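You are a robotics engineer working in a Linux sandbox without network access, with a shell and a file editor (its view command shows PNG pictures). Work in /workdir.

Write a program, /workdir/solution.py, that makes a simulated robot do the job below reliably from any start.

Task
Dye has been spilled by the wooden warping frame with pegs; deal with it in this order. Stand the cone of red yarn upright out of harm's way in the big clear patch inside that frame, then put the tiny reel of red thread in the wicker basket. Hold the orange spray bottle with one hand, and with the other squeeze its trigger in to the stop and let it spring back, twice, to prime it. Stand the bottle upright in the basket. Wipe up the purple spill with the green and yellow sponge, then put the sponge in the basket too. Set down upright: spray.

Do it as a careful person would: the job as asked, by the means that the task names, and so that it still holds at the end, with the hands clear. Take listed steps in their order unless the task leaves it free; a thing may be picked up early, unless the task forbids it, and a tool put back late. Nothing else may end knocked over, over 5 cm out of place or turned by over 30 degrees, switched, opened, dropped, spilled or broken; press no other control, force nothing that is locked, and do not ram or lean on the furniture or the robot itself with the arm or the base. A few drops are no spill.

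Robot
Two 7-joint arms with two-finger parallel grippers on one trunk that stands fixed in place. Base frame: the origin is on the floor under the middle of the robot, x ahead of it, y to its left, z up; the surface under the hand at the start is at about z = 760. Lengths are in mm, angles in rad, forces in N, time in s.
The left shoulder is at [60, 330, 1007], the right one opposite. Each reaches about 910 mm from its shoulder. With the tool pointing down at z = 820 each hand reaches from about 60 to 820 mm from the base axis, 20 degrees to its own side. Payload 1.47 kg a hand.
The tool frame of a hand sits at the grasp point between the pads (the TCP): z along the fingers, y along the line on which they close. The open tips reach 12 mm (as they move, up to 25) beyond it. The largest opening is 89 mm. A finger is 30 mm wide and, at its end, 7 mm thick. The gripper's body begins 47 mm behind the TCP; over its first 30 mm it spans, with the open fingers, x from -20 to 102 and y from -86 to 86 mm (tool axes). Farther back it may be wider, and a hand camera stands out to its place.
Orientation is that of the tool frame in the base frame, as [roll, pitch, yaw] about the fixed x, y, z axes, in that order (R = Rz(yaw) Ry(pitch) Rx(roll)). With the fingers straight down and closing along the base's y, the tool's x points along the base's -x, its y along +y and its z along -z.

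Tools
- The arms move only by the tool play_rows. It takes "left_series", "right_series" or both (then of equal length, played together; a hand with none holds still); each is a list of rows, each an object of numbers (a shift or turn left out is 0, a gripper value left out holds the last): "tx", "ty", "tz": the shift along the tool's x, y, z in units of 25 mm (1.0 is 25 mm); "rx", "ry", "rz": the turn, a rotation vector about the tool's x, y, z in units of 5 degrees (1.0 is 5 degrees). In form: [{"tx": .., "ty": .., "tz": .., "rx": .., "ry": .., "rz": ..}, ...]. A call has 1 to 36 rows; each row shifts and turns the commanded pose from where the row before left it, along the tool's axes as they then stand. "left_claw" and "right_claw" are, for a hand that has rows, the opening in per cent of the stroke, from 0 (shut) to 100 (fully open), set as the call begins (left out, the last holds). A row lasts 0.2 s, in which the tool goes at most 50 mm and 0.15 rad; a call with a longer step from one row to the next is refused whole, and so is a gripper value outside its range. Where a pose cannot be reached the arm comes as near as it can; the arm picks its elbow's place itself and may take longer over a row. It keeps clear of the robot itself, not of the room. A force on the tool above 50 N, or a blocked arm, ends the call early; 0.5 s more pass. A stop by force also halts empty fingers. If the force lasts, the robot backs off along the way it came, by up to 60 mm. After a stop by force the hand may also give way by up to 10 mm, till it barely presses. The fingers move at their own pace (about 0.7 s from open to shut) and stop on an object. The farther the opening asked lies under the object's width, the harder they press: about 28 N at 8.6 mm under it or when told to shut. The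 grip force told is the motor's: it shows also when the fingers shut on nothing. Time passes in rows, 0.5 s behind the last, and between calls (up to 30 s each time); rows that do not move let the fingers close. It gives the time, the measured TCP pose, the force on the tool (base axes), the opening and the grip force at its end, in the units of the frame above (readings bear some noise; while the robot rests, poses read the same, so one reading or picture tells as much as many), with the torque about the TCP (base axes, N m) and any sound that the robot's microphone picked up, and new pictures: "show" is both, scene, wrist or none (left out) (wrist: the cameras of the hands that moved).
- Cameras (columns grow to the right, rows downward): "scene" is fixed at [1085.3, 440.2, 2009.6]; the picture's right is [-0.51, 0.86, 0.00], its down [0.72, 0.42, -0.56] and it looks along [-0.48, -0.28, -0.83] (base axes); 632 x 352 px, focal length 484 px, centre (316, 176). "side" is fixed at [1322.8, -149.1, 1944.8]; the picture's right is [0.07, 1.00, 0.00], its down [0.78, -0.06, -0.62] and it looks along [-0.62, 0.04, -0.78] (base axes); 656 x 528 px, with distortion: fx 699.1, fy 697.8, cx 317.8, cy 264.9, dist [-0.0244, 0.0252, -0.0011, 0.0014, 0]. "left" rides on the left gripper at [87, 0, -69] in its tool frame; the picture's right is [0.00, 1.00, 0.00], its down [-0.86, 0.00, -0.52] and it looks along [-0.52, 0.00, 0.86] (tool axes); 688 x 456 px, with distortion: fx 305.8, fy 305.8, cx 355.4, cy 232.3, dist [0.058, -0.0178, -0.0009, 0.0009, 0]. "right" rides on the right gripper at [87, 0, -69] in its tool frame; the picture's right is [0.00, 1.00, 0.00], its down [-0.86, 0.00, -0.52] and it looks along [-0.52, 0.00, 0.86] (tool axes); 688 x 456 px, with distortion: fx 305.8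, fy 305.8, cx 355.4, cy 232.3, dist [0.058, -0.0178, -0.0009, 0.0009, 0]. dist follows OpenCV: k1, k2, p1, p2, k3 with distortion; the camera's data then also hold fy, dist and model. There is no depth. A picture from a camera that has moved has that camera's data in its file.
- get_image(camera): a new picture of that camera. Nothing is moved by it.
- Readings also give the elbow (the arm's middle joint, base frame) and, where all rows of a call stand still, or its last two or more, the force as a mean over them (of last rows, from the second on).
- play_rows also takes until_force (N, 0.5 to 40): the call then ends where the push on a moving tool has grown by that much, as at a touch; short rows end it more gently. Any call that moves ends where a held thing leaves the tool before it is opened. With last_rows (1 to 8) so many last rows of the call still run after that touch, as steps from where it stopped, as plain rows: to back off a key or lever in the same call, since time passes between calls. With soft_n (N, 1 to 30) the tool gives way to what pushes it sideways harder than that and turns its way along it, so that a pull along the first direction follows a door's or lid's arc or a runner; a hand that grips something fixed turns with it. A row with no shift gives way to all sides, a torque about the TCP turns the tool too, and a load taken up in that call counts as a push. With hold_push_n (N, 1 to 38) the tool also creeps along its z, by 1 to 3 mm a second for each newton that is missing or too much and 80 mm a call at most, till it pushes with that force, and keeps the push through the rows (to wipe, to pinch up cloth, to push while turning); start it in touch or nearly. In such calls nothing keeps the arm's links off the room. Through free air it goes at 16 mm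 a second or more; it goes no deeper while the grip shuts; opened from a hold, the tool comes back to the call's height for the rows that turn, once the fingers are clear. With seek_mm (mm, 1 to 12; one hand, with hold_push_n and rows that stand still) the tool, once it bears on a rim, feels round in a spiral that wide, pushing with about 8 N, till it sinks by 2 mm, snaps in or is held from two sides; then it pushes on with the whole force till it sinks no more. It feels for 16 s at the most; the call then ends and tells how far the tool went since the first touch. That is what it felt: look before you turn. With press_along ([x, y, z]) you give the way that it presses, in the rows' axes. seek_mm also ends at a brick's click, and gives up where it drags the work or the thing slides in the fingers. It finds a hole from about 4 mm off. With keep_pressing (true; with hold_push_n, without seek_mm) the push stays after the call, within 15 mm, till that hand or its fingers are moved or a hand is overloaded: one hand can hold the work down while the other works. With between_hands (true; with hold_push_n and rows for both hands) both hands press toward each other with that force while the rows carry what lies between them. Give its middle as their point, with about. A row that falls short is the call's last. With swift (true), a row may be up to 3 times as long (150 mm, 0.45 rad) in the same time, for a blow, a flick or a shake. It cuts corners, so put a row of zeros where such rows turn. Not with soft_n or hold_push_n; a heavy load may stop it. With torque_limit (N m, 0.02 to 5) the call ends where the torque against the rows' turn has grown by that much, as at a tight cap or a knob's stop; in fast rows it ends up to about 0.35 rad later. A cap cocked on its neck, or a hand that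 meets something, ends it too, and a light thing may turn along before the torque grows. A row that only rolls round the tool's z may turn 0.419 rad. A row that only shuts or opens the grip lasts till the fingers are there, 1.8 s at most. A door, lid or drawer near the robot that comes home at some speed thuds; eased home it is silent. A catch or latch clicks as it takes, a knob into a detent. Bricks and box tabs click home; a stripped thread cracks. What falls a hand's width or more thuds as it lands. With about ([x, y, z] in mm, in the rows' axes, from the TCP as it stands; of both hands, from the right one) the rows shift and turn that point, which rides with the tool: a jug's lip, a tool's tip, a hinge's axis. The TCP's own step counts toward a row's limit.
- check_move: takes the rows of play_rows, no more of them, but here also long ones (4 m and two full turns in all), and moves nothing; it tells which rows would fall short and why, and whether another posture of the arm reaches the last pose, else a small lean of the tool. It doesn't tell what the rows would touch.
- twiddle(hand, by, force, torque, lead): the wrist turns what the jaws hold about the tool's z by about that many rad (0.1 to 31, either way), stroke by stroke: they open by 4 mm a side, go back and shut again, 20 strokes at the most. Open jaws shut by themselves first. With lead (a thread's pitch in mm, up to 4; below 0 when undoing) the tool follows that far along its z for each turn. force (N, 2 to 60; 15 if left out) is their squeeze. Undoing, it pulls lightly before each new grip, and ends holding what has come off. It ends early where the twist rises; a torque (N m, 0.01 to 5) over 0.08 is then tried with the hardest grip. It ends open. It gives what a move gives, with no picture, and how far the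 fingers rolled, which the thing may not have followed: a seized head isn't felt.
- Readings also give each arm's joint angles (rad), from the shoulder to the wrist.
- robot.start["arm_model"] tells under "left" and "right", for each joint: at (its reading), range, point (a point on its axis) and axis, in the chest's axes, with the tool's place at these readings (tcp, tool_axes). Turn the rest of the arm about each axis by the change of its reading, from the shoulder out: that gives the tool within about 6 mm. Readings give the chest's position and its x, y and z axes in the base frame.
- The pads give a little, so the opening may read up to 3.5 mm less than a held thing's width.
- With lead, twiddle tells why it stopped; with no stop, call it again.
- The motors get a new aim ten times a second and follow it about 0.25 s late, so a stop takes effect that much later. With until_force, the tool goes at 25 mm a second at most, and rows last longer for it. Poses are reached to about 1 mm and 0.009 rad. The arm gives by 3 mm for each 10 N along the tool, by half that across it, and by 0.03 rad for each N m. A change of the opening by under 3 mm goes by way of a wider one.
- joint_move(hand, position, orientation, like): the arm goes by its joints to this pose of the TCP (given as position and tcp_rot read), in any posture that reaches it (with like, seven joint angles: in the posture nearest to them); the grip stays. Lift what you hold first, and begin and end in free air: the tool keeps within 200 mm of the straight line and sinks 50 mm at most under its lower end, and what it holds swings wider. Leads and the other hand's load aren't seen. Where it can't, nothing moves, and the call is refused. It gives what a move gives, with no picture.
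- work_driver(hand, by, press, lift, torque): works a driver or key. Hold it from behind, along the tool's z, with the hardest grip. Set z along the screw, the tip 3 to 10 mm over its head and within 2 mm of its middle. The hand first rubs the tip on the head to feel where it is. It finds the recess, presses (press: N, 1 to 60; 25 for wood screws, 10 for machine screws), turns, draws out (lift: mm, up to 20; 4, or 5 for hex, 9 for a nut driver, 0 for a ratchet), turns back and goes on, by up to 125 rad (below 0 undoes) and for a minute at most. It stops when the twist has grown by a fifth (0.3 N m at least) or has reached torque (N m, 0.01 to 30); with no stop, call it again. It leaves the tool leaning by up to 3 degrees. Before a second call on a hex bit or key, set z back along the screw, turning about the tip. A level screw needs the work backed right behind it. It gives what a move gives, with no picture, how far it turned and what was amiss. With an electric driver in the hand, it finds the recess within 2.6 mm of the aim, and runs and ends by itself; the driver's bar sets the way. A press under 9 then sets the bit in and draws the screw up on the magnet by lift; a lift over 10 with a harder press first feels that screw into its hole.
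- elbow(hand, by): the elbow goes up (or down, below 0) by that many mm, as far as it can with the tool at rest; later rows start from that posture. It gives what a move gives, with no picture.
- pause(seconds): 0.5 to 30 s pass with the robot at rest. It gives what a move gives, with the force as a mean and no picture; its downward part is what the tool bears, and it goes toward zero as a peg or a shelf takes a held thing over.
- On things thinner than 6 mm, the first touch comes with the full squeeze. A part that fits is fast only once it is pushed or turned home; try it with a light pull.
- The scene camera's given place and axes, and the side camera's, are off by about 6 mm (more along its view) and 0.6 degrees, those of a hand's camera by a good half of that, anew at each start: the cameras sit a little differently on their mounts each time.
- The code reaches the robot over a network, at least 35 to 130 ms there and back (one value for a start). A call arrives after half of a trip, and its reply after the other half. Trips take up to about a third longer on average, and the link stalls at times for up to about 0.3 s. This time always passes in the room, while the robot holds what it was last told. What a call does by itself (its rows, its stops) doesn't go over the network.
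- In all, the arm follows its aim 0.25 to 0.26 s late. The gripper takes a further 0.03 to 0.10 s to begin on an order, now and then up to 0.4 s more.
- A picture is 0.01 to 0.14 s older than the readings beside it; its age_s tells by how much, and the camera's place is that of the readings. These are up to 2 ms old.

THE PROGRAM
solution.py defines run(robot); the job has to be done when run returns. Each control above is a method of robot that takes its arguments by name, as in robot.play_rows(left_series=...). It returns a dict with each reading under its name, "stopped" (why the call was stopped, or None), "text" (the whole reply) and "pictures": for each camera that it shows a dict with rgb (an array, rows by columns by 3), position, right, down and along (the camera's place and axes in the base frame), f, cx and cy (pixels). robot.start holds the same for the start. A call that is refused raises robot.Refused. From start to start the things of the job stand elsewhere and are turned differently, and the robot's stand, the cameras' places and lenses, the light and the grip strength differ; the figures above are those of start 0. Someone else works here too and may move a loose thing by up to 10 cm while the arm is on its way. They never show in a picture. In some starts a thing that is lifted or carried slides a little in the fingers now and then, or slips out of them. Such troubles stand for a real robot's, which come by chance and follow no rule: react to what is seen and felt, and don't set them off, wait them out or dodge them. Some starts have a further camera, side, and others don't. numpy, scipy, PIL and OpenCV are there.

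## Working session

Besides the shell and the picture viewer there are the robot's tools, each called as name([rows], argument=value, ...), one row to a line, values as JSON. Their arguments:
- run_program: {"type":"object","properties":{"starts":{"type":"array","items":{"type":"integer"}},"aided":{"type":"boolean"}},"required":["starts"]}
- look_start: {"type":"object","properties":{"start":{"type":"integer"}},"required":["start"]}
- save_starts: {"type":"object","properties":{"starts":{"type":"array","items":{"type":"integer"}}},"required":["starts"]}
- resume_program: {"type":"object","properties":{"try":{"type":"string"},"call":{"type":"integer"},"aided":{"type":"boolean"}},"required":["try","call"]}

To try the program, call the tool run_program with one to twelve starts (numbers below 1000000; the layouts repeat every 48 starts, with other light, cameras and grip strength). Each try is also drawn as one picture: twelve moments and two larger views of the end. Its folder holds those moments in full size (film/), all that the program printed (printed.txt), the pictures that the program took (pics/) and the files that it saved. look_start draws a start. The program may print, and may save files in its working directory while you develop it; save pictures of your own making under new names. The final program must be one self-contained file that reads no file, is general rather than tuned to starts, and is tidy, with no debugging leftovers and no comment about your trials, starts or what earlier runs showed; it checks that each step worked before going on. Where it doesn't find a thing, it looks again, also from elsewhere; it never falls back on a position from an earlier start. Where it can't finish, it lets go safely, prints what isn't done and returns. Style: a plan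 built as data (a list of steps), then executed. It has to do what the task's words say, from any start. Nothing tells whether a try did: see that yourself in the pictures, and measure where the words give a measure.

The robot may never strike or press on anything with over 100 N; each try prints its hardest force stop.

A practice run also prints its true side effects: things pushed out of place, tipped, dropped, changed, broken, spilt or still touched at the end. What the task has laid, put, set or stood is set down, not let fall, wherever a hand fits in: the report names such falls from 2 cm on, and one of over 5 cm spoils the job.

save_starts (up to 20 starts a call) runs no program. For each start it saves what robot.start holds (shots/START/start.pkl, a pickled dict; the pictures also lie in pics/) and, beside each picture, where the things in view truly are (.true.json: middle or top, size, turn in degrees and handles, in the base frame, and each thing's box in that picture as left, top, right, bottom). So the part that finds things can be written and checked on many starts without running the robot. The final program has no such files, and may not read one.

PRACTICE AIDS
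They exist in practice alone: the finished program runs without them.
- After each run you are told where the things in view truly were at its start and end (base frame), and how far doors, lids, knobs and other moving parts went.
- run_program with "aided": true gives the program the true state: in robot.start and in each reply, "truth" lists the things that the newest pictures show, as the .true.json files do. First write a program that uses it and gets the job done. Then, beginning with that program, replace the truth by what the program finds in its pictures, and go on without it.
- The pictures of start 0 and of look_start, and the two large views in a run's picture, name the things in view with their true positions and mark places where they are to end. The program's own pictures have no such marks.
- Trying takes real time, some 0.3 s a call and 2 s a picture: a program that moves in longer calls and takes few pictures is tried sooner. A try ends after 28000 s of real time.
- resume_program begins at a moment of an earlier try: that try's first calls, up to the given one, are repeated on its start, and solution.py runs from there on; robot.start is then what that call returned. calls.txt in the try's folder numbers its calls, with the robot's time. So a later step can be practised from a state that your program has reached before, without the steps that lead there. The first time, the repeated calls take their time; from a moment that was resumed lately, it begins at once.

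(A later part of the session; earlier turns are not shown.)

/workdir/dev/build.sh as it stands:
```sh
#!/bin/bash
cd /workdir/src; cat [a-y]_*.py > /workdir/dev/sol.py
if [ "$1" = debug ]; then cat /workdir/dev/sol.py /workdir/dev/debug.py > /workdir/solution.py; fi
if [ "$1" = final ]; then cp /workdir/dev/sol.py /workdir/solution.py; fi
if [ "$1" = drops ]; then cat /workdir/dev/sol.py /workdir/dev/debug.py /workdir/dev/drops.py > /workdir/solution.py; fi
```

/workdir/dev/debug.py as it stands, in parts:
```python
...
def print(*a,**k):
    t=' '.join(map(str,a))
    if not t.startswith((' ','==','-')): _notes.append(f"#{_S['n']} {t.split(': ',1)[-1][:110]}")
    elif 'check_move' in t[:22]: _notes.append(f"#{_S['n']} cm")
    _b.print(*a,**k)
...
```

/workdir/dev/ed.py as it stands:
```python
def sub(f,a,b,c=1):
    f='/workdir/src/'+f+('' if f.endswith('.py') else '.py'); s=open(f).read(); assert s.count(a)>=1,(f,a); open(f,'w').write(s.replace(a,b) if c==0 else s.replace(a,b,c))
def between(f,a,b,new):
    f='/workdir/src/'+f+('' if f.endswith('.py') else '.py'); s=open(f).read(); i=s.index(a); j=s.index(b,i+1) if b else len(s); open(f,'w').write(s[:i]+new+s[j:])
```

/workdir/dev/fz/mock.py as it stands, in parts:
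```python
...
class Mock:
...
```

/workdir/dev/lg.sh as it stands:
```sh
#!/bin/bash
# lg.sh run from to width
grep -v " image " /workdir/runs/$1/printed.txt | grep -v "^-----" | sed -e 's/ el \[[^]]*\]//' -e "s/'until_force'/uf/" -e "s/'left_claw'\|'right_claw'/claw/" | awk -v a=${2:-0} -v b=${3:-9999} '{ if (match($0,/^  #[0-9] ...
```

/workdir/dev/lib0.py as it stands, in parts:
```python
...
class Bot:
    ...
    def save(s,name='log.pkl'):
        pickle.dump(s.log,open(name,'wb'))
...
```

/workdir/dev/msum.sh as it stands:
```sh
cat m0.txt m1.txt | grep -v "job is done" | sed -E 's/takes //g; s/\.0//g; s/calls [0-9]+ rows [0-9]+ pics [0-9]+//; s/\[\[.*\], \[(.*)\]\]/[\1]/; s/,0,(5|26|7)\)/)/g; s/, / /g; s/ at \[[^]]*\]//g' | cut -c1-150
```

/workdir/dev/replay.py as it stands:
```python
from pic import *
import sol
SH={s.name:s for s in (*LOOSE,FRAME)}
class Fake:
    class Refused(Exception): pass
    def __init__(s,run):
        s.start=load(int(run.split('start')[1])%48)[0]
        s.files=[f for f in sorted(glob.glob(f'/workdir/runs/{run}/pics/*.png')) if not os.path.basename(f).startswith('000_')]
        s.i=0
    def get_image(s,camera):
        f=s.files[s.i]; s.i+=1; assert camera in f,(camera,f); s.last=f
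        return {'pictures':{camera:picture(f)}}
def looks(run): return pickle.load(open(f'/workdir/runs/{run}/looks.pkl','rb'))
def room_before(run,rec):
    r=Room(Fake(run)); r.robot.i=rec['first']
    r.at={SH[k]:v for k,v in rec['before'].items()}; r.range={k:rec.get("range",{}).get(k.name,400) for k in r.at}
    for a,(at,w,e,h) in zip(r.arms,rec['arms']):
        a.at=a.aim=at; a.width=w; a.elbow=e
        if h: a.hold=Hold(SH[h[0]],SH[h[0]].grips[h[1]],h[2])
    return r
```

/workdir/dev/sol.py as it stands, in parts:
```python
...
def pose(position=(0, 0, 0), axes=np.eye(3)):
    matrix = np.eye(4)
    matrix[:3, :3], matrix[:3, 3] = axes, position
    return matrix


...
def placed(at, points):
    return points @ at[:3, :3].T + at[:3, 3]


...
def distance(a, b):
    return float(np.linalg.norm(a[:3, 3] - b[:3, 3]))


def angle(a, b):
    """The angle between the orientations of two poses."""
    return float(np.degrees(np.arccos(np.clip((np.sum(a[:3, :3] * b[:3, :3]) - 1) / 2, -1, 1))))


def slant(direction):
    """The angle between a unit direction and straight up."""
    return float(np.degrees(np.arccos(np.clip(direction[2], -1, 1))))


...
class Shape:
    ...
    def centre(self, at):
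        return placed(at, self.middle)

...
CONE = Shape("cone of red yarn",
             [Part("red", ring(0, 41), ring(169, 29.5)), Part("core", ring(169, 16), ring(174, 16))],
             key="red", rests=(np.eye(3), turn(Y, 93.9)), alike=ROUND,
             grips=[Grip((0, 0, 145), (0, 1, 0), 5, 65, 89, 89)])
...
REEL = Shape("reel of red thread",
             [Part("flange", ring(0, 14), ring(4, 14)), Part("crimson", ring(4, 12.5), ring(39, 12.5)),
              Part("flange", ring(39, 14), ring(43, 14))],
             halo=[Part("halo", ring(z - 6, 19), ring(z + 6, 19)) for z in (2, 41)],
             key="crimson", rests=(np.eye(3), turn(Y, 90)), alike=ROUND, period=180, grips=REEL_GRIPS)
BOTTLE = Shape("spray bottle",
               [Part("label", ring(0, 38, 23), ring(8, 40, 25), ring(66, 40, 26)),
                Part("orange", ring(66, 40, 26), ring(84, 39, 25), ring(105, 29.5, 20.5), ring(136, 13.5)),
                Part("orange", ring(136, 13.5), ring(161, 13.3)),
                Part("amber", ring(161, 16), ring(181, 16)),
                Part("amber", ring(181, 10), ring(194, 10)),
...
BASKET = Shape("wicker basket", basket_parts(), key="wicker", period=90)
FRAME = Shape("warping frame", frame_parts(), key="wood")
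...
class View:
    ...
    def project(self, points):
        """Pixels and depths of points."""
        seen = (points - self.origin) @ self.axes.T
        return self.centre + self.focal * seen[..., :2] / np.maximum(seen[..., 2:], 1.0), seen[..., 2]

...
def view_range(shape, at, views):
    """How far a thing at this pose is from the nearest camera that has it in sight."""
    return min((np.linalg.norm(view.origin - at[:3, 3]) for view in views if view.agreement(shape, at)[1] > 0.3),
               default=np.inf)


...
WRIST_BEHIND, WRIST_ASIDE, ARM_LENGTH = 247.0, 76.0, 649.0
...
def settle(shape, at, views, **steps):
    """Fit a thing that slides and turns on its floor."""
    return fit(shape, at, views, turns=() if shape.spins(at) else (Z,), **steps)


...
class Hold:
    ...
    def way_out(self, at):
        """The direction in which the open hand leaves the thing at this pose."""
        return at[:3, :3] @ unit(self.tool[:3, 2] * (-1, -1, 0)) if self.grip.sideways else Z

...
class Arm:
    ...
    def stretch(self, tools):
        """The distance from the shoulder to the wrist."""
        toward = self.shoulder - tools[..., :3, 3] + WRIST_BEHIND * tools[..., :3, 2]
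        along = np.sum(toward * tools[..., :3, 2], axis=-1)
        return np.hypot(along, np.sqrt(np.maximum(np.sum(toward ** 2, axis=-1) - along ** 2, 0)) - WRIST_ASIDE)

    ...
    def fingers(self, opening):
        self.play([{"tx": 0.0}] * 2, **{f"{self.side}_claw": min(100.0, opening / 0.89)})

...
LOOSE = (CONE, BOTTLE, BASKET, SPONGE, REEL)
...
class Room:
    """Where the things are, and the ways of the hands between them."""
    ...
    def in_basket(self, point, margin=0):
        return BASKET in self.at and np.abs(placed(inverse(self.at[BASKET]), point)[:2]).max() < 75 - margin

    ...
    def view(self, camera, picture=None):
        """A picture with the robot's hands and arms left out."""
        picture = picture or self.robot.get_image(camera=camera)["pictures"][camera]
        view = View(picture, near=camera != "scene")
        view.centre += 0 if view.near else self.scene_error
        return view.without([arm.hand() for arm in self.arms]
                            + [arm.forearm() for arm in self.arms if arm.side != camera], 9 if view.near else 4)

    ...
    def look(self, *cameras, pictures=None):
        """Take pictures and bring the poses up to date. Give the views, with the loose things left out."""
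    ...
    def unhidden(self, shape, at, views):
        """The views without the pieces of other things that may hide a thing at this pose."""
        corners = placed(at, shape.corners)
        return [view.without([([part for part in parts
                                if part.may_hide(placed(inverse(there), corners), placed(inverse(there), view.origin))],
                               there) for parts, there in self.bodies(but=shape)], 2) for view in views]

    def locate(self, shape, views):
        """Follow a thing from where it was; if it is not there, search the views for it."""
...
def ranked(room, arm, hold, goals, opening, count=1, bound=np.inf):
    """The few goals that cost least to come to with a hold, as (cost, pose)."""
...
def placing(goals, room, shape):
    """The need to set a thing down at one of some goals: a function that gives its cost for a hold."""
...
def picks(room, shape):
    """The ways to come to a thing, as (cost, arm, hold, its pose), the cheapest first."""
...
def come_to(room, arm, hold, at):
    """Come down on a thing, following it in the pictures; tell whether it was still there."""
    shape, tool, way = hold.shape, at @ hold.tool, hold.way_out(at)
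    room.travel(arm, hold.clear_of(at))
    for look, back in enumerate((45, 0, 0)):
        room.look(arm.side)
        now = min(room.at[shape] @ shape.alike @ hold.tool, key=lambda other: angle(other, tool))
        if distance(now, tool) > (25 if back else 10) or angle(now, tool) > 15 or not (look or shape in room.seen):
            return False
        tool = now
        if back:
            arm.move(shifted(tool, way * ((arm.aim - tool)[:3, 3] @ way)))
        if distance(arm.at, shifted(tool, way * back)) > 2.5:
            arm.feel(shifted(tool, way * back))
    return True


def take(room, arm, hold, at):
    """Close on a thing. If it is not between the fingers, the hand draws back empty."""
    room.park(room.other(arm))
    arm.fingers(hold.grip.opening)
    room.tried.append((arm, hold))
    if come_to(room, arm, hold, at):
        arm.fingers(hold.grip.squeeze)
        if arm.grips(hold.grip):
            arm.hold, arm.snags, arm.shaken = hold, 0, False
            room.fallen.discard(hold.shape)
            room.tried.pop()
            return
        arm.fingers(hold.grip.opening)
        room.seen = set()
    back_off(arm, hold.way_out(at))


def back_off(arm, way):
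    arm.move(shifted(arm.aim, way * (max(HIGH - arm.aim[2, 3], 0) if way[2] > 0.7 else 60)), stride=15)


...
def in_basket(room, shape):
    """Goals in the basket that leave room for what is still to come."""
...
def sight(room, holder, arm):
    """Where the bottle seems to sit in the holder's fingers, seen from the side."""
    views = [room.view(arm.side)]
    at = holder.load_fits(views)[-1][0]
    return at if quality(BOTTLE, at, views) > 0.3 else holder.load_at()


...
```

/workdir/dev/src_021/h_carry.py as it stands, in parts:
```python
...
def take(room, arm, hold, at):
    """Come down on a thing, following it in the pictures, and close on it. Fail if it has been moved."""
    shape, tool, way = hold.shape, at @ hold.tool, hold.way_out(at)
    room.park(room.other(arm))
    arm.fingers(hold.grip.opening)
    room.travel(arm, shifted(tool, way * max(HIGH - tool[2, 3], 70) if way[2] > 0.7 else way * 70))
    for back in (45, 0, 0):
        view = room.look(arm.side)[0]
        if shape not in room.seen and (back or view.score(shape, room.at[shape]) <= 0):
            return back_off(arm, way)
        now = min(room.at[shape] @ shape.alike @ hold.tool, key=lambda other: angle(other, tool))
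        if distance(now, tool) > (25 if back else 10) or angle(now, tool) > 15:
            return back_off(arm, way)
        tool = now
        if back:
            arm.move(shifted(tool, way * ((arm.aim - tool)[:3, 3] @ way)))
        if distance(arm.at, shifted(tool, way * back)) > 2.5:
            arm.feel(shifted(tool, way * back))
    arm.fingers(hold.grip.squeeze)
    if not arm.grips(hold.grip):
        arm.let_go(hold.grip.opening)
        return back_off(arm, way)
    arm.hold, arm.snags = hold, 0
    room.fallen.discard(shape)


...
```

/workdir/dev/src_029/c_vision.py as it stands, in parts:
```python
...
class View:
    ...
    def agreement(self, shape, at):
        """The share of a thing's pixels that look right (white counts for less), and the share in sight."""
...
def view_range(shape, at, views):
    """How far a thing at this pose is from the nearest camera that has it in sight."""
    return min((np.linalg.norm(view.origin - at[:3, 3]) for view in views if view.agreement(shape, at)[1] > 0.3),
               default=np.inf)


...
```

```bash
cd /workdir/dev; cat reg.py | head -60; python3 - <<'EOF'
from PIL import Image
ims=[Image.open(f'/workdir/runs/030_start197/pics/{n}_right.png').convert('RGB') for n in ('090','095','097')]
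w,h=ims[0].size
o=Image.new('RGB',(w*2,h))
o.paste(ims[1],(0,0)); o.paste(ims[2],(w,0)); o.save('r.png')
EOF
```

```text
# replay all looks of runs, carrying the own estimate on; list the big errors
from replay import *
import sys, collections
N={CONE:'small yarn cone',REEL:'thread spool',BASKET:'wicker basket',BOTTLE:'stain remover spray',SPONGE:'sponge'}
C=collections.defaultdict(list)
for run in sorted(os.path.basename(d) for p in sys.argv[1:] for d in glob.glob(f'/workdir/runs/{p}') if os.path.exists(d+'/looks.pkl')):
    mine={}; out=[]; L=looks(run); prev_after=None
    for i,rec in enumerate(L):
        room=room_before(run,rec)
        for s in LOOSE:
            if s in mine and s in room.at and not room.holder(s) and s.name in rec['fresh_keep'] if 'fresh_keep' in rec else False: pass
        if i==0: err=np.zeros(2)
        if i==3:
            j=room.robot.i; room.robot.i=L[1]['first']; r2=room_before(run,L[1]); room.arms,keep=r2.arms,room.arms; room.align_scene(); room.arms=keep; room.robot.i=j; err=room.scene_error; out.append(str(err))
        room.scene_error=err
        if BASKET in mine: room.at[BASKET],room.range[BASKET]=mine[BASKET]
        try: room.look(*rec['cams'],pictures={c:picture(f'/workdir/runs/{run}/pics/000_{c}.png') for c in rec['cams']} if rec['start'] else None)
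        except (IndexError,AssertionError): break
        if rec['cams'][0]=='scene' and i>=3:
            room.robot.i=rec['first']; v=room.view('scene'); e=[]
            for sh,T in true_poses(rec['truth']).items():
                if N.get(sh) in rec['fresh'] and not room.holder(sh) and v.agreement(sh,T)[1]>.9: C['scene '+sh.name].append(np.linalg.norm((settle(sh,T,[v])[0]-T)[:3,3]))
        if BASKET in room.at: mine[BASKET]=room.at[BASKET],room.range[BASKET]
        for s in room.seen:
            t=rec['truth'].get(N[s])
            if t and N[s] in rec['fresh']:
                e=np.linalg.norm(s.centre(room.at[s])-t['centre']); C[s.name].append(e)
                if e>(15 if s is BASKET else 26): out.append(f"#{rec['n']}{s.name.split()[-1][:4]}{e:.0f}")
    print(run,*out)
for k,v in C.items(): print(k,len(v),np.percentile(v,[50,90,99]).round(1))
```

View /workdir/dev/r.png

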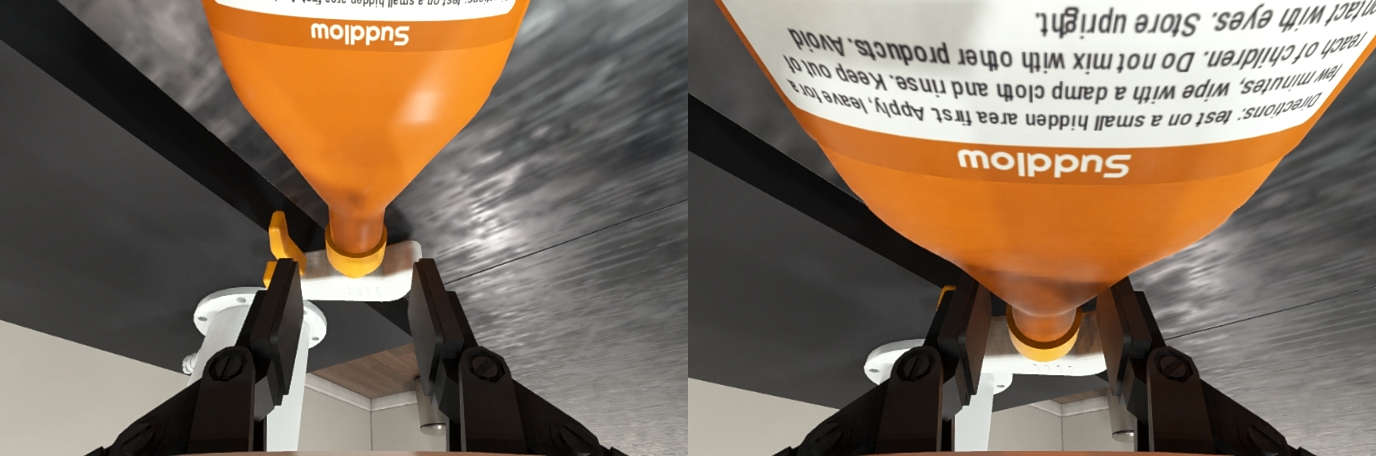

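```bash
cd /workdir/dev; cat replay.py | head -50; cat > q40.py <<'EOF'
from replay import *
run='030_start197'
for rec in looks(run):
    if rec['n'] in (78,80):
        room=room_before(run,rec); v=[room.view('right')]
        known=room.at[BOTTLE]; clear=room.unhidden(BOTTLE,known,v)
        at,score=settle(BOTTLE,known,clear,step=4)
        print(rec['n'],'known',clear[0].agreement(BOTTLE,known),clear[0].score(BOTTLE,known),'at',BOTTLE.centre(at).round(),clear[0].agreement(BOTTLE,at),score,'range',view_range(BOTTLE,known,clear),room.range[BOTTLE])
        room.locate(BOTTLE,v); at=room.at[BOTTLE]
        print('  ->',BOTTLE.centre(at).round(),angle(at,known),clear[0].agreement(BOTTLE,at),clear[0].score(BOTTLE,at))
EOF
python3 q40.py; sed -n '/^class View/,/^def climb/p' ../src/c_vision.py
```

```text
from pic import *
import sol
SH={s.name:s for s in (*LOOSE,FRAME)}
class Fake:
    class Refused(Exception): pass
    def __init__(s,run):
        s.start=load(int(run.split('start')[1])%48)[0]
        s.files=[f for f in sorted(glob.glob(f'/workdir/runs/{run}/pics/*.png')) if not os.path.basename(f).startswith('000_')]
        s.i=0
    def get_image(s,camera):
        f=s.files[s.i]; s.i+=1; assert camera in f,(camera,f); s.last=f
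        return {'pictures':{camera:picture(f)}}
def looks(run): return pickle.load(open(f'/workdir/runs/{run}/looks.pkl','rb'))
def room_before(run,rec):
    r=Room(Fake(run)); r.robot.i=rec['first']
    r.at={SH[k]:v for k,v in rec['before'].items()}; r.range={k:rec.get("range",{}).get(k.name,400) for k in r.at}
    for a,(at,w,e,h) in zip(r.arms,rec['arms']):
        a.at=a.aim=at; a.width=w; a.elbow=e
        if h: a.hold=Hold(SH[h[0]],SH[h[0]].grips[h[1]],h[2])
    return r
78 known (0.9069007995095287, 0.7283464566929134) 34709.120666503906 at [ 262. -200.  782.] (0.9081751130683593, 0.7440944881889764) 35561.288024902344 range 105.62322693927578 289.51222780374474
  -> [ 262. -200.  782.] 0.23459427443544117 (0.9081751130683593, 0.7440944881889764) 35561.288024902344
80 known (0.4380835209845694, 0.7125984251968503) 16651.785537719727 at [ 254. -214.  782.] (0.6019525522635226, 0.6929133858267716) 25739.377044677734 range 66.5152418667076 105.62322693927578
  -> [ 232. -234.  782.] 166.39353208295674 (0.672948265904595, 0.7283464566929134) 36400.656105041504
class View:
    """A picture, straightened and white-balanced, with the camera that took it."""

    def __init__(self, picture, near):
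        self.near = near
        self.origin = np.array(picture["position"], float)
        self.axes = np.array([picture["right"], picture["down"], picture["along"]], float)
        self.focal = np.array([picture["f"], picture.get("fy", picture["f"])], float)
        self.centre = np.array([picture["cx"], picture["cy"]], float)
        rgb = picture["rgb"].astype(np.float32)
        self.size = np.array(rgb.shape[1::-1])
        self.open = np.ones(rgb.shape[:2], np.float32)
        if picture.get("dist") is not None:
            lens = np.array([[self.focal[0], 0, self.centre[0]], [0, self.focal[1], self.centre[1]], Z])
            rgb, self.open = (cv2.undistort(a, lens, np.array(picture["dist"], float)) for a in (rgb, self.open))
        rgb = cv2.GaussianBlur(rgb, (0, 0), 0.9 if near else 0.6) + 2
        logs = np.log(rgb[::4, ::4].reshape(-1, 3))
        tints = logs - logs.mean(1, keepdims=True)
        grey = (np.abs(tints).max(1) < 0.2) & (logs.mean(1) > np.log(35)) & (logs.max(1) < np.log(250))
        if grey.sum() > 200:
            rgb /= np.exp(np.median(tints[grey], axis=0))
        hue, self.saturation, self.value = cv2.split(cv2.cvtColor(rgb / 255, cv2.COLOR_RGB2HSV))
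        self.hue = (hue + 90) % 360 - 90
        self.matches, self.evidences = {}, {}

    def project(self, points):
        """Pixels and depths of points."""
        seen = (points - self.origin) @ self.axes.T
        return self.centre + self.focal * seen[..., :2] / np.maximum(seen[..., 2:], 1.0), seen[..., 2]

    def on_level(self, pixels, height):
        """Where the rays through pixels meet a level plane."""
        flat = (np.atleast_2d(pixels) - self.centre) / self.focal
        rays = np.c_[flat, np.ones(len(flat))] @ self.axes
        return self.origin + rays * ((height - self.origin[2]) / np.minimum(rays[:, 2:], -0.02))

    def sample(self, image, points):
        """An image's values at a grid of points in the room; nought where they are out of sight."""
        pixels, depth = self.project(points)
        pixels[depth < 20] = -10
        return cv2.remap(image, pixels.astype(np.float32), None, cv2.INTER_LINEAR)

    def outlines(self, parts, at):
        """The parts that lie in front of the camera with their outlines, the farthest first."""
        eye = placed(inverse(at), self.origin)
        found = []
        for part in sorted(parts, key=lambda p: -np.sum(np.maximum(np.abs(eye - p.middle) - p.half, 0) ** 2)):
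            pixels, depth = self.project(placed(at, part.corners))
            if depth.min() > 8:
                found.append((part, cv2.convexHull(pixels.astype(np.float32))[:, 0]))
        return found

    def without(self, bodies, margin):
        """This view with nothing to tell where some (parts, pose) pairs lie, or within `margin` pixels."""
        mask = np.zeros(self.open.shape, np.uint8)
        for parts, at in bodies:
            for _, outline in self.outlines(parts, at):
                cv2.fillConvexPoly(mask, outline.round().astype(np.int32), 1)
        view = copy(self)
        view.open = self.open * (1 - cv2.dilate(mask, np.ones((2 * margin + 1,) * 2, np.uint8)))
        return view

    def match(self, colour):
        """How well each pixel has a colour, from 0 to 1."""
        if colour not in self.matches:
            if colour in PALE:
                match = within(self.saturation, (-1, 0.2), 0.08) * within(self.value, (0.56, 9), 0.2)
            else:
                match = np.max([within(self.hue, hues, 3) * within(self.saturation, saturations, 0.12)
                                * within(self.value, (least, 9), 0.05)
                                for hues, saturations, least in COLOURS[MIXED.get(colour, colour)]], axis=0)
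            if colour == "wicker":  # the floor may be as brown, but is smooth
                match = match * within(self.roughness(), (0.035, 9), 0.02)
            self.matches[colour] = match
        return self.matches[colour]

    def roughness(self):
        blur = partial(cv2.GaussianBlur, ksize=(0, 0), sigmaX=4 if self.near else 2)
        return blur(np.abs(self.value / blur(self.value) - 1))

    def evidence(self, colour):
        """How much each pixel speaks for or against a part of this colour lying there."""
        if colour not in self.evidences:
            match = self.match(colour)
            other_thing = np.maximum(within(self.saturation, (0.3, 9), 0.1), self.match("white"))
            against = (1 - match) * (1 - 0.6 * other_thing)
            if colour in MIXED:
                against *= (1 - self.match("white")) * (colour != "core")
            weight = 0.5 if colour in PALE else 1.0
            self.evidences[colour] = weight * (-match if colour == "halo" else match - against)
        return self.evidences[colour]

    def patches(self, shape, at):
        """For each colour of a thing: the window that it covers, and its mask in that window."""
        outlines = self.outlines(shape.halo, at) + self.outlines(shape.parts, at)
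        if not outlines:
            return []
        pixels = np.vstack([outline for _, outline in outlines])
        low = np.clip(pixels.min(0), 0, self.size).astype(int)
        high = np.clip(pixels.max(0) + 2, 0, self.size).astype(int)
        if (high - low < 2).any():
            return []
        colours = sorted({part.colour for part, _ in outlines})
        labels = np.zeros((high - low)[::-1], np.uint8)
        for part, outline in outlines:
            cv2.fillConvexPoly(labels, ((outline - low) * 16).astype(np.int32),
                               colours.index(part.colour) + 1, shift=4)
        window = np.s_[low[1]:high[1], low[0]:high[0]]
        return [(colour, window, labels == index + 1) for index, colour in enumerate(colours)]

    def score(self, shape, at):
        return sum(float(self.evidence(colour)[window][mask] @ self.open[window][mask])
                   for colour, window, mask in self.patches(shape, at))

    def agreement(self, shape, at):
        """The share of a thing's pixels that look right (white counts for less), and the share in sight."""
        coloured, white = np.array([0.0, 3.0]), np.zeros(2)  # matching and all pixels
        for colour, window, mask in self.patches(shape, at):
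            counts = np.array([self.match(colour)[window][mask] @ self.open[window][mask],
                               self.open[window][mask].sum()])
            if colour == "halo":
                coloured[0] -= counts[0]
            elif colour == "white":
                white += counts / 4
            elif colour in (*COLOURS, "flange"):
                coloured += counts
        right = np.divide(*coloured)
        right = float(np.clip(np.divide(*coloured + white), right, right + 0.3))
        pixels, depth = self.project(placed(at, shape.corners))
        inside = (depth > 8) & (pixels >= 0).all(1) & (pixels < self.size - 1).all(1)
        columns, rows = pixels[inside].astype(int).T
        return right, float(self.open[rows, columns].sum()) / len(pixels)

    def blobs(self, colour, least):
        """The middles of the largest patches of a colour."""
        mask = (self.match(colour) * self.open > 0.5).astype(np.uint8)
        _, _, stats, middles = cv2.connectedComponentsWithStats(mask)
        order = np.argsort(-stats[1:, cv2.CC_STAT_AREA])[:8] + 1
        return [middles[index] for index in order if stats[index, cv2.CC_STAT_AREA] >= least]


def climb(score, count, step, finest):
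```

```bash
cd /workdir/dev; (python3 reg.py '028_*' > rg_a0.txt 2>&1 & python3 reg.py '030_*' '029_*' > rg_b0.txt 2>&1; wait); cat > e3.py <<'EOF'
from ed import *
sub('c_vision','''    """How far a thing at this pose is from the nearest camera that has it in sight."""
    return min((np.linalg.norm(view.origin - at[:3, 3]) for view in views if view.agreement(shape, at)[1] > 0.3),
               default=np.inf)
''','''    """How far a thing at this pose is from the nearest camera that has it in sight, and wholly in front."""
    return min((np.linalg.norm(view.origin - at[:3, 3]) for view in views
                if view.agreement(shape, at)[1] > 0.3 and view.project(placed(at, shape.corners))[1].min() > 8),
               default=np.inf)
''')
sub('h_carry','''        arm.fingers(hold.grip.opening)
        room.seen = set()
    back_off(arm, hold.way_out(at))
''','''        arm.fingers(hold.grip.opening)
    back_off(arm, hold.way_out(at))
    room.range[hold.shape] = np.inf
    room.look(arm.side)
''')
sub('h_carry','''        room.look(arm.side)
        now = min(room.at[shape] @ shape.alike @ hold.tool, key=lambda other: angle(other, tool))
        if distance(now, tool) > (25 if back else 10) or angle(now, tool) > 15 or not (look or shape in room.seen):
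            return False
''','''        views = room.look(arm.side)
        now = min(room.at[shape] @ shape.alike @ hold.tool, key=lambda other: angle(other, tool))
        gone = back and shape not in room.seen and view_range(shape, at, views) < np.inf
        if gone or distance(now, tool) > (25 if back else 10) or angle(now, tool) > 15:
            return False
''')
sub('h_carry','''    for look, back in enumerate((45, 0, 0)):
''','''    for back in (45, 0, 0):
''')
EOF
PYTHONPATH=. python3 e3.py; bash build.sh debug; python3 q40.py;  (python3 reg.py '028_*' > rg_a1.txt 2>&1 & python3 reg.py '030_*' '029_*' > rg_b1.txt 2>&1; wait); diff rg_a0.txt rg_a1.txt; diff rg_b0.txt rg_b1.txt; tail -10 rg_b1.txt
```

```text
78 known (0.9069007995095287, 0.7283464566929134) 34709.120666503906 at [ 262. -200.  782.] (0.9081751130683593, 0.7440944881889764) 35561.288024902344 range 105.62322693927578 289.51222780374474
  -> [ 262. -200.  782.] 0.23459427443544117 (0.9081751130683593, 0.7440944881889764) 35561.288024902344
80 known (0.4380835209845694, 0.7125984251968503) 16651.785537719727 at [ 254. -214.  782.] (0.6019525522635226, 0.6929133858267716) 25739.377044677734 range inf 105.62322693927578
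  -> [ 262. -200.  782.] 1.2074182697257333e-06 (0.4380835209845694, 0.7125984251968503) 16651.785537719727
9c9
< 028_start151 [-1.5 -6.5] #48bask20 #55bask18 #58bask17
---
> 028_start151 [-1.5 -6.5] #48bask20 #161bask15
12a13
> sponge 295 [ 4.6  7.  14.1]
14d14
< wicker basket 303 [ 3.4  6.5 13.8]
16,17c16,17
< reel of red thread 276 [ 3.3  7.1 12.8]
< sponge 295 [ 4.6  7.  14.1]
---
> reel of red thread 274 [ 3.3  7.1 12.8]
> wicker basket 300 [3.4 6.4 9.7]
11c11
< 030_start197 [4. 5.] #80bott41 #90bott41 #99bott41 #112bott41
---
> 030_start197 [4. 5.] #90bott41 #99bott41 #112bott41
16,18c16,18
< 030_start485 [-2. -3.] #75bott47
< spray bottle 353 [ 3.9  6.7 41.1]
< wicker basket 386 [ 4.1  6.7 15.2]
---
> 030_start485 [-2. -3.]
> sponge 425 [ 3.8  6.7 10.2]
> spray bottle 349 [ 3.9  6.5 21.9]
21c21
< sponge 425 [ 3.8  6.7 10.2]
---
> wicker basket 385 [ 4.1  6.7 15.3]
sponge 425 [ 3.8  6.7 10.2]
spray bottle 349 [ 3.9  6.5 21.9]
cone of red yarn 210 [ 4.5  6.4 12. ]
reel of red thread 361 [ 4.   6.2 11.4]
wicker basket 385 [ 4.1  6.7 15.3]
scene cone of red yarn 111 [ 6.3 10.4 15.2]
scene reel of red thread 103 [ 4.7 14.  56.2]
scene wicker basket 112 [ 4.   7.5 10. ]
scene spray bottle 104 [ 4.1  9.1 12.9]
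scene sponge 101 [ 4.  10.8 15.2]
```

```bash
cd /workdir/dev; cp m0.txt m0_old.txt; cp m1.txt m1_old.txt; (python3 mock.py 0 24 > m0.txt 2>&1 & python3 mock.py 24 48 > m1.txt 2>&1; wait); bash msum.sh; diff <(cat m0_old.txt m1_old.txt | sed -E 's/ [0-9]+s calls/ /' | cut -c1-170) <(cat m0.txt m1.txt | sed -E 's/ [0-9]+s calls/ /'| cut -c1-170) | head -30
```

```text
0 15s  l cone(40) l reel(30,0,15) r spra(10) l spra(10) l spon(10,15,25) [17 17 23] gap 9 2
1 16s  l cone(40) l reel(20,0,15) r spra(0) l spra(10) r spon(30,15,25) l spon(0,0,25) [21 -21 8] gap 11 1
2 14s  l cone(40) r reel(30,0,15) r spra(20) l spra(20) r spon(10,0,16) [17 17 23] gap 9 2
3 14s  l cone(40) l reel(20,0,15) r spra(10) l spra(10) r spon(0,0,16) [-15 15 33] gap 5 5
4 15s  l cone(30) l reel(20,0,15) r spra(10) l spra(10) l spon(10,15,25) [-17 17 23] gap 9 2
5 15s  l cone(20) l reel(20,0,15) r spra(15,0,17) l spra(0) l spon(10,15,25) [-17 -17 23] gap 9 2
6 14s  r cone(30) r reel(20,0,15) r spra(10) l spra(10) r spon(0,0,25) [-21 -21 8] gap 11 1
7 14s  l cone(40) l reel(20,0,15) r spra(10) l spra(20) r spon(0,0,16) [17 12 33] gap 2 1
8 19s  l cone(40) r reel(30,0,15) r spra(10) l spra(10) r spon(0,0,16) l spon(10,15,25) [17 17 23] gap 9 2
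9 23s  l cone(40) l reel(20,0,15) r spra(10) l spra(10) r spon(10,0,16) l spon(0,0,25) [-21 21 7] gap 11 1
10 18s  l cone(30) r reel(30,0,15) r spra(0) l spra(10) l spon(10,15,25) [-17 -17 23] gap 9 2
11 23s  l cone(40) l reel(20,0,15) r spra(10) l spra(10) r spon(10,0,16) l spon(0,0,25) [21 21 8] gap 11 1
12 16s  l cone(30) l reel(20,0,15) r spra(0) l spra(10) l spon(10,15,25) [-17 17 23] gap 9 2
13 17s  l cone(40) r reel(20,0,15) r spra(0) l spra(10) l spon(10,15,25) [17 17 23] gap 9 2
14 15s  l cone(30) l reel(20,0,15) r spra(10) l spra(10) l spon(10,15,25) [-17 -17 23] gap 9 2
15 17s  l cone(40) l reel(20,0,15) r spra(20) l spra(10) l spon(10,15,25) [17 -17 23] gap 9 2
16 17s  l cone(30) l reel(20,0,15) l spra(20) l spon(0,0,25) [21 21 8] gap 11 1
17 28s  l cone(40) l reel(20,0,15) r spra(10) l spra(20) r spon(10,0,16) l spon(0,0,25) [-21 21 8] gap 11 1
18 22s  l cone(30) l reel(20,0,15) r spra(0) l spra(10) l spon(10,15,25) [17 17 23] gap 9 2
19 32s  l cone(40) !!left twist 140 stretch 646 !!left twist 134 stretch 654 !!left twist 129 stretch 662 !!left twist 123 stretch 668 !!left twist 11
20 20s  r cone(40) l reel(20,0,15) r spra(0) l spra(10) r spon(0,0,25) [-21 -21 8] gap 11 1
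21 18s  l cone(20) l reel(20,0,15) r spra(10) l spra(10) l spon(0,15,25) [-17 -17 23] gap 9 2
22 23s  r cone(30) r reel(20,0,15) r spra(10) l spra(10) r spon(0,0,25) [21 -21 8] gap 11 1
23 26s  l cone(20) l reel(20,0,15) r spra(0) l spra(10) l spon(10,15,25) [-17 17 23] gap 9 2
24 15s  l cone(40) l reel(20,0,15) r spra(10) l spra(10) l spon(10,15,25) [17 17 23] gap 9 2
25 13s  r cone(40) r reel(20,0,15) r spra(10) l spra(20) r spon(0,0,25) [-21 -21 8] gap 11 1
26 15s  l cone(20) l reel(20,0,15) r spra(0) l spra(10) l spon(0,15,25) [-17 -17 23] gap 9 2
27 16s  l cone(40) r reel(20,0,15) r spra(0) l spra(10) l spon(10,15,25) [17 17 23] gap 9 2
28 14s  l cone(40) r reel(30,0,15) r spra(10) l spra(20) r spon(10,-15,25) [17 17 23] gap 9 2
29 20s  r cone(40) l reel(20,0,15) r spra(10) l spra(10) r spon(0,0,16) l spon(10,15,25) [17 17 23] gap 9 2
30 15s  r cone(40) r reel(20,0,15) r spra(0) l spra(10) r spon(0,0,25) [-21 21 8] gap 11 1
31 13s  l cone(30) l reel(20,0,15) l spra(30) l spon(10,15,25) [17 -17 23] gap 9 2
32 19s  l cone(40) l reel(20,0,15) r spra(0) l spra(20) r spon(10,0,16) l spon(10,15,25) [-17 -17 23] gap 9 2
33 17s  l cone(30) l reel(20,0,15) r spra(0) l spra(10) r spon(0,0,25) [21 21 8] gap 11 1
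34 18s  l cone(40) r reel(20,0,15) r spra(20) l spra(10) r spon(0,0,25) [-21 -21 8] gap 11 1
35 18s  l cone(40) r reel(20,0,15) r spra(20) l spra(10) r spon(10,15,25) [-17 17 23] gap 9 2
36 18s  l cone(40) l reel(20,0,15) l spra(30) r spon(10,0,16) l spon(0,0,25) [-21 21 8] gap 11 1
37 15s  l cone(30) l reel(20,0,15) r spra(10) l spra(10) l spon(10,15,25) [17 -17 23] gap 9 2
38 13s  l cone(20) r reel(10,0,15) l reel(20,0,15) l spra(0) l spon(0,15,25) [-17 17 23] gap 9 2
39 17s  l cone(30) r reel(20,0,15) r spra(10) l spra(10) l spon(0,0,25) [21 -21 8] gap 11 1
40 24s  l cone(40) r reel(20,0,15) r spra(10) l spra(10) r spon(10,0,16) l spon(10,15,25) [-17 -17 23] gap 9 2
41 20s  l cone(40) l reel(20,0,15) r spra(10) l spra(10) l spon(10,15,25) [-17 17 23] gap 9 2
42 23s  r cone(30) r reel(20,0,15) r spra(0) l spra(10) r spon(0,0,25) [-21 21 8] gap 11 1
43 26s  l cone(30) r reel(20,0,15) r spra(0) l spra(10) l spon(10,15,25) [17 -17 23] gap 9 2
44 30s  l cone(40) l reel(20,0,15) r spra(10) l spra(10) l spon(10,15,25) [17 -17 23] gap 9 2
45 25s  l cone(40) l reel(20,0,15) r spra(0) l spra(10) l spon(10,15,25) [-17 -17 23] gap 9 2
46 20s  l cone(20) l reel(10,0,15) l spra(10) l spon(10,15,25) [-17 17 23] gap 9 2
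47 29s  l cone(40) l reel(20,0,15) r spra(0) l spra(20) l spon(10,15,25) [-17 -17 23] gap 9 2
12c12
< 5  119 rows 1041 pics 39 l takes cone(20,0,5), l takes reel(20,0,15), r takes spra(35,0,17), l takes spra(10,0,7), l takes spon(10,15,25) [[-40.0, 40.0, 8.0], [36.0, 36.0
---
> 5  122 rows 1039 pics 39 l takes cone(20,0,5), l takes reel(20,0,15), r takes spra(15,0,17), l takes spra(0,0,7), l takes spon(10,15,25) [[-40.0, 40.0, 8.0], [36.0, 36.0,
14c14
< 6  120 rows 944 pics 40 r takes cone(30,0,5), r takes reel(20,0,15), r takes spra(10,0,7), l takes spra(20,0,7), r takes spon(0,0,25) [[-40.0, -40.0, 8.0], [36.0, -36.0, 
---
> 6  120 rows 953 pics 40 r takes cone(30,0,5), r takes reel(20,0,15), r takes spra(10,0,7), l takes spra(10,0,7), r takes spon(0,0,25) [[-40.0, 40.0, 8.0], [36.0, 36.0, 8.
28c28
< 13  121 rows 1052 pics 40 l takes cone(40,0,5), r takes reel(20,0,15), r takes spra(0,0,7), l takes spra(10,0,7), l takes spon(10,15,25) [[-40.0, 40.0, 8.0], [-36.0, -36.
---
> 13  121 rows 1070 pics 40 l takes cone(40,0,5), r takes reel(20,0,15), r takes spra(0,0,7), l takes spra(10,0,7), l takes spon(10,15,25) [[-40.0, 40.0, 8.0], [-36.0, -36.
34c34
< 16  105 rows 917 pics 35 l takes cone(30,0,5), l takes reel(30,0,15), l takes spra(20,0,7), l takes spon(10,15,25) [[35.0, -35.0, 8.0], [-36.0, -36.0, 8.0], [17.0, 17.0, 
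---
> 16  105 rows 921 pics 35 l takes cone(30,0,5), l takes reel(20,0,15), l takes spra(20,0,7), l takes spon(0,0,25) [[40.0, -40.0, 8.0], [-36.0, -36.0, 8.0], [21.0, 21.0, 8.
40c40
< 19  126 rows 1098 pics 40 l takes cone(40,0,5), r takes reel(30,0,15), l takes spra(30,0,7), r takes spon(10,0,16), l takes spon(10,15,25) [[23.0, -23.0, 8.0], [-36.0, 36
---
> 19  123 rows 1089 pics 40 l takes cone(40,0,5), !!left twist 140 stretch 646 at [ 692.  -32. 1045.], !!left twist 134 stretch 654 at [ 677.  -42. 1045.], !!left twist 129
46c46
< 22  122 rows 1016 pics 40 r takes cone(30,0,5), l takes reel(20,0,15), r takes spra(10,0,7), l takes spra(10,0,7), r takes spon(0,0,25) [[-40.0, -40.0, 8.0], [-36.0, 36.0
---
> 22  120 rows 984 pics 40 r takes cone(30,0,5), r takes reel(20,0,15), r takes spra(10,0,7), l takes spra(10,0,7), r takes spon(0,0,25) [[-40.0, -40.0, 8.0], [-36.0, 36.0,
54c54
< 26  121 rows 1006 pics 40 l takes cone(20,0,5), l takes reel(20,0,15), r takes spra(0,0,7), l takes spra(10,0,7), l takes spon(0,15,25) [[40.0, -40.0, 8.0], [36.0, 36.0, 
---
> 26  121 rows 1021 pics 40 l takes cone(20,0,5), l takes reel(20,0,15), r takes spra(0,0,7), l takes spra(10,0,7), l takes spon(0,15,25) [[-40.0, 40.0, 8.0], [36.0, 36.0, 
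64a65,96
> The job is done.
```

```bash
cd /workdir/dev; grep "^19 " m0.txt m0_old.txt | cut -c1-900; ls -la m0_old.txt; ls ../runs | grep -E "start(19|67|115|163)$"; ./lg.sh 029_start163 10 40 170
```

```text
m0.txt:19 32s calls 123 rows 1089 pics 40 l takes cone(40,0,5), !!left twist 140 stretch 646 at [ 692.  -32. 1045.], !!left twist 134 stretch 654 at [ 677.  -42. 1045.], !!left twist 129 stretch 662 at [ 662.  -53. 1045.], !!left twist 123 stretch 668 at [ 647.  -63. 1045.], !!left twist 118 stretch 673 at [ 632.  -74. 1045.], !!left twist 113 stretch 676 at [ 617.  -85. 1045.], !!left twist 109 stretch 677 at [ 602.  -95. 1045.], !!left twist 104 stretch 675 at [ 587. -106. 1045.], !!left twist 99 stretch 671 at [ 572. -117. 1045.], !!left twist 95 stretch 665 at [ 557. -127. 1045.], !!left twist 90 stretch 656 at [ 543. -138. 1045.], l takes reel(50,0,24.5), l takes spra(30,0,7), r takes spon(10,0,16), l takes spon(10,0,25) [[55.0, -55.0, 22.0], [36.0, 36.0, 8.0], [-23.0, -23.0, 14.0]] gap 9 0
-rw-r--r-- 1 agent agent 3804 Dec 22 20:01 m0_old.txt
020_start19
025_start67
029_start163
 #12 t=32 l 18r at [350,510,1100] tilt 0 w 89.0 g 0 F [-0.2,-0.2,0.2] [move <travel] 
 look ('scene','left','right') 0.3s: cone[534,18,847] e[2,4,0]; bottle[442,-251,872] e[2,-4,0] a0; basket[458,261,804] e[-3,4,0] a-0; sponge[379,4,776] e[-3,5,0] a0; reel
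 #17 t=35 l 2r {claw: 100.0} at [350,510,1100] tilt 0 w 89.0 g 0 F [0.2,0.6,0.0] [fingers <take] 
 #18 t=40 l 19r at [529,17,1029] tilt 40 w 89.0 g 0 F [1.0,0.7,-0.2] [move <travel] 
 look ('left',) 0.7s: cone[527,10,847] e[-5,-4,0]; bottle[436,-248,872] e[-4,-1,0] a7; sponge[378,-5,776] e[-4,-4,0] a1; reel[372,-283,782] e[-4,-4,0] 
 #20 t=42 l 1r at [526,12,1029] tilt 40 w 89.0 g 0 F [-0.7,0.0,0.3] [move <come_to] 
 #21 t=46 l 16r {uf: 6.0} at [527,13,955] tilt 40 w 89.0 g 0 F [-0.2,-0.6,-0.1] [move <feel] 
 look ('left',) 0.1s: cone[527,10,847] e[-5,-4,0] 
 #23 t=50 l 10r {uf: 6.0} at [526,12,909] tilt 40 w 89.0 g 0 F [-0.3,0.8,0.3] [move <feel] 
 look ('left',) 0.1s: cone[527,10,847] e[-5,-4,0] 
 #25 t=52 l 2r {claw: 0.0} at [526,13,911] tilt 40 w 64.5 g 28 F [0.5,2.6,4.4] [fingers <take] 
 #26 t=54 l 3r at [526,13,928] tilt 40 w 61.7 g 21 F [0.8,1.0,0.4] [move <take_for] 
 #28 t=56 l 26r {uf: 4.0} at [526,13,928] tilt 40 w 61.7 g 28 F [-1.4,0.6,1.5] [move <travel] TOUCH1
stand the cone of red yarn in the frame's clear patch: the cone of red yarn touched something on its way
 #29 t=57 l 14r {uf: 3.0} at [526,12,927] tilt 40 w 61.7 g 28 F [-0.6,1.2,0.2] [move <let_down] TOUCH2
 #30 t=58 l 2r {claw: 100.0} at [526,12,928] tilt 40 w 89.0 g 0 F [0.7,0.6,1.0] [fingers <let_go] 
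 #31 t=61 l 7r at [527,12,1031] tilt 40 w 89.0 g 0 F [0.1,-0.1,0.2] [move <back_off] 
 #33 t=64 l 10r at [422,265,1020] tilt 15 w 89.0 g 0 F [-0.1,0.9,0.1] [move <travel] 
 look ('left',) 0.1s: basket[459,252,804] e[-2,-5,0] a0; sponge[378,-5,776] e[-4,-4,0] a1 
 #35 t=68 l 16r at [351,511,1102] tilt 0 w 89.0 g 0 F [0.6,0.0,0.2] [move <travel] 
 look ('scene','left','right') 0.3s: cone[529,11,847] e[-4,-1,0]; bottle[436,-248,872] e[-4,-1,0] a7; basket[459,252,804] e[-2,-5,0] a0; sponge[378,-5,776] e[-4,-4,0] a1;
 #40 t=71 l 2r {claw: 100.0} at [351,511,1102] tilt 0 w 89.0 g 0 F [-0.6,-0.1,-0.1] [fingers <take] 
```

```bash
cd /workdir/dev; cat > q41.py <<'EOF'
import sys; sys.argv=sys.argv[:1]
from mock import *
m=Mock(19); room=Room(m); m.room=room
for sh in (*LOOSE,FRAME): room.at[sh]=m.T[sh]
room.at[CONE]=pose((700,120,760))
print(room.at[REEL][:3,3],room.at[BASKET][:3,3])
need=placing(in_basket,room,REEL)
res=[]
for cost,arm,hold,at in picks(room,REEL):
    l=need(arm,hold)
    if l<np.inf:
        g=ranked(room,arm,hold,in_basket(room,REEL),hold.grip.loose)[0][1]; t=g@hold.tool
        w=t[:2,3]-WRIST_BEHIND*t[:2,2]
        res.append((round(cost+l),round(cost),round(l),arm.side,round(slant(-(at@hold.tool)[:3,2])),t[:3,3].round().tolist(),round(np.linalg.norm(w-arm.shoulder[:2]*(1,-1))),round(float(arm.stretch(t)))))
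for r in sorted(res)[:10]: print(r)
EOF
python3 q41.py
```

```text
[ 376.  -279.   759.5] [461.  257.  760.5]
(231, 123, 108, 'left', 50, [497.0, 275.0, 801.0], 610, 256)
(234, 116, 118, 'right', 30, [483.0, 268.0, 813.0], 334, 557)
(246, 139, 108, 'left', 50, [497.0, 275.0, 801.0], 610, 256)
(273, 104, 169, 'right', 40, [481.0, 267.0, 812.0], 310, 532)
(279, 95, 184, 'right', 10, [474.0, 227.0, 815.0], 404, 578)
(285, 84, 201, 'right', 20, [485.0, 269.0, 815.0], 363, 588)
```

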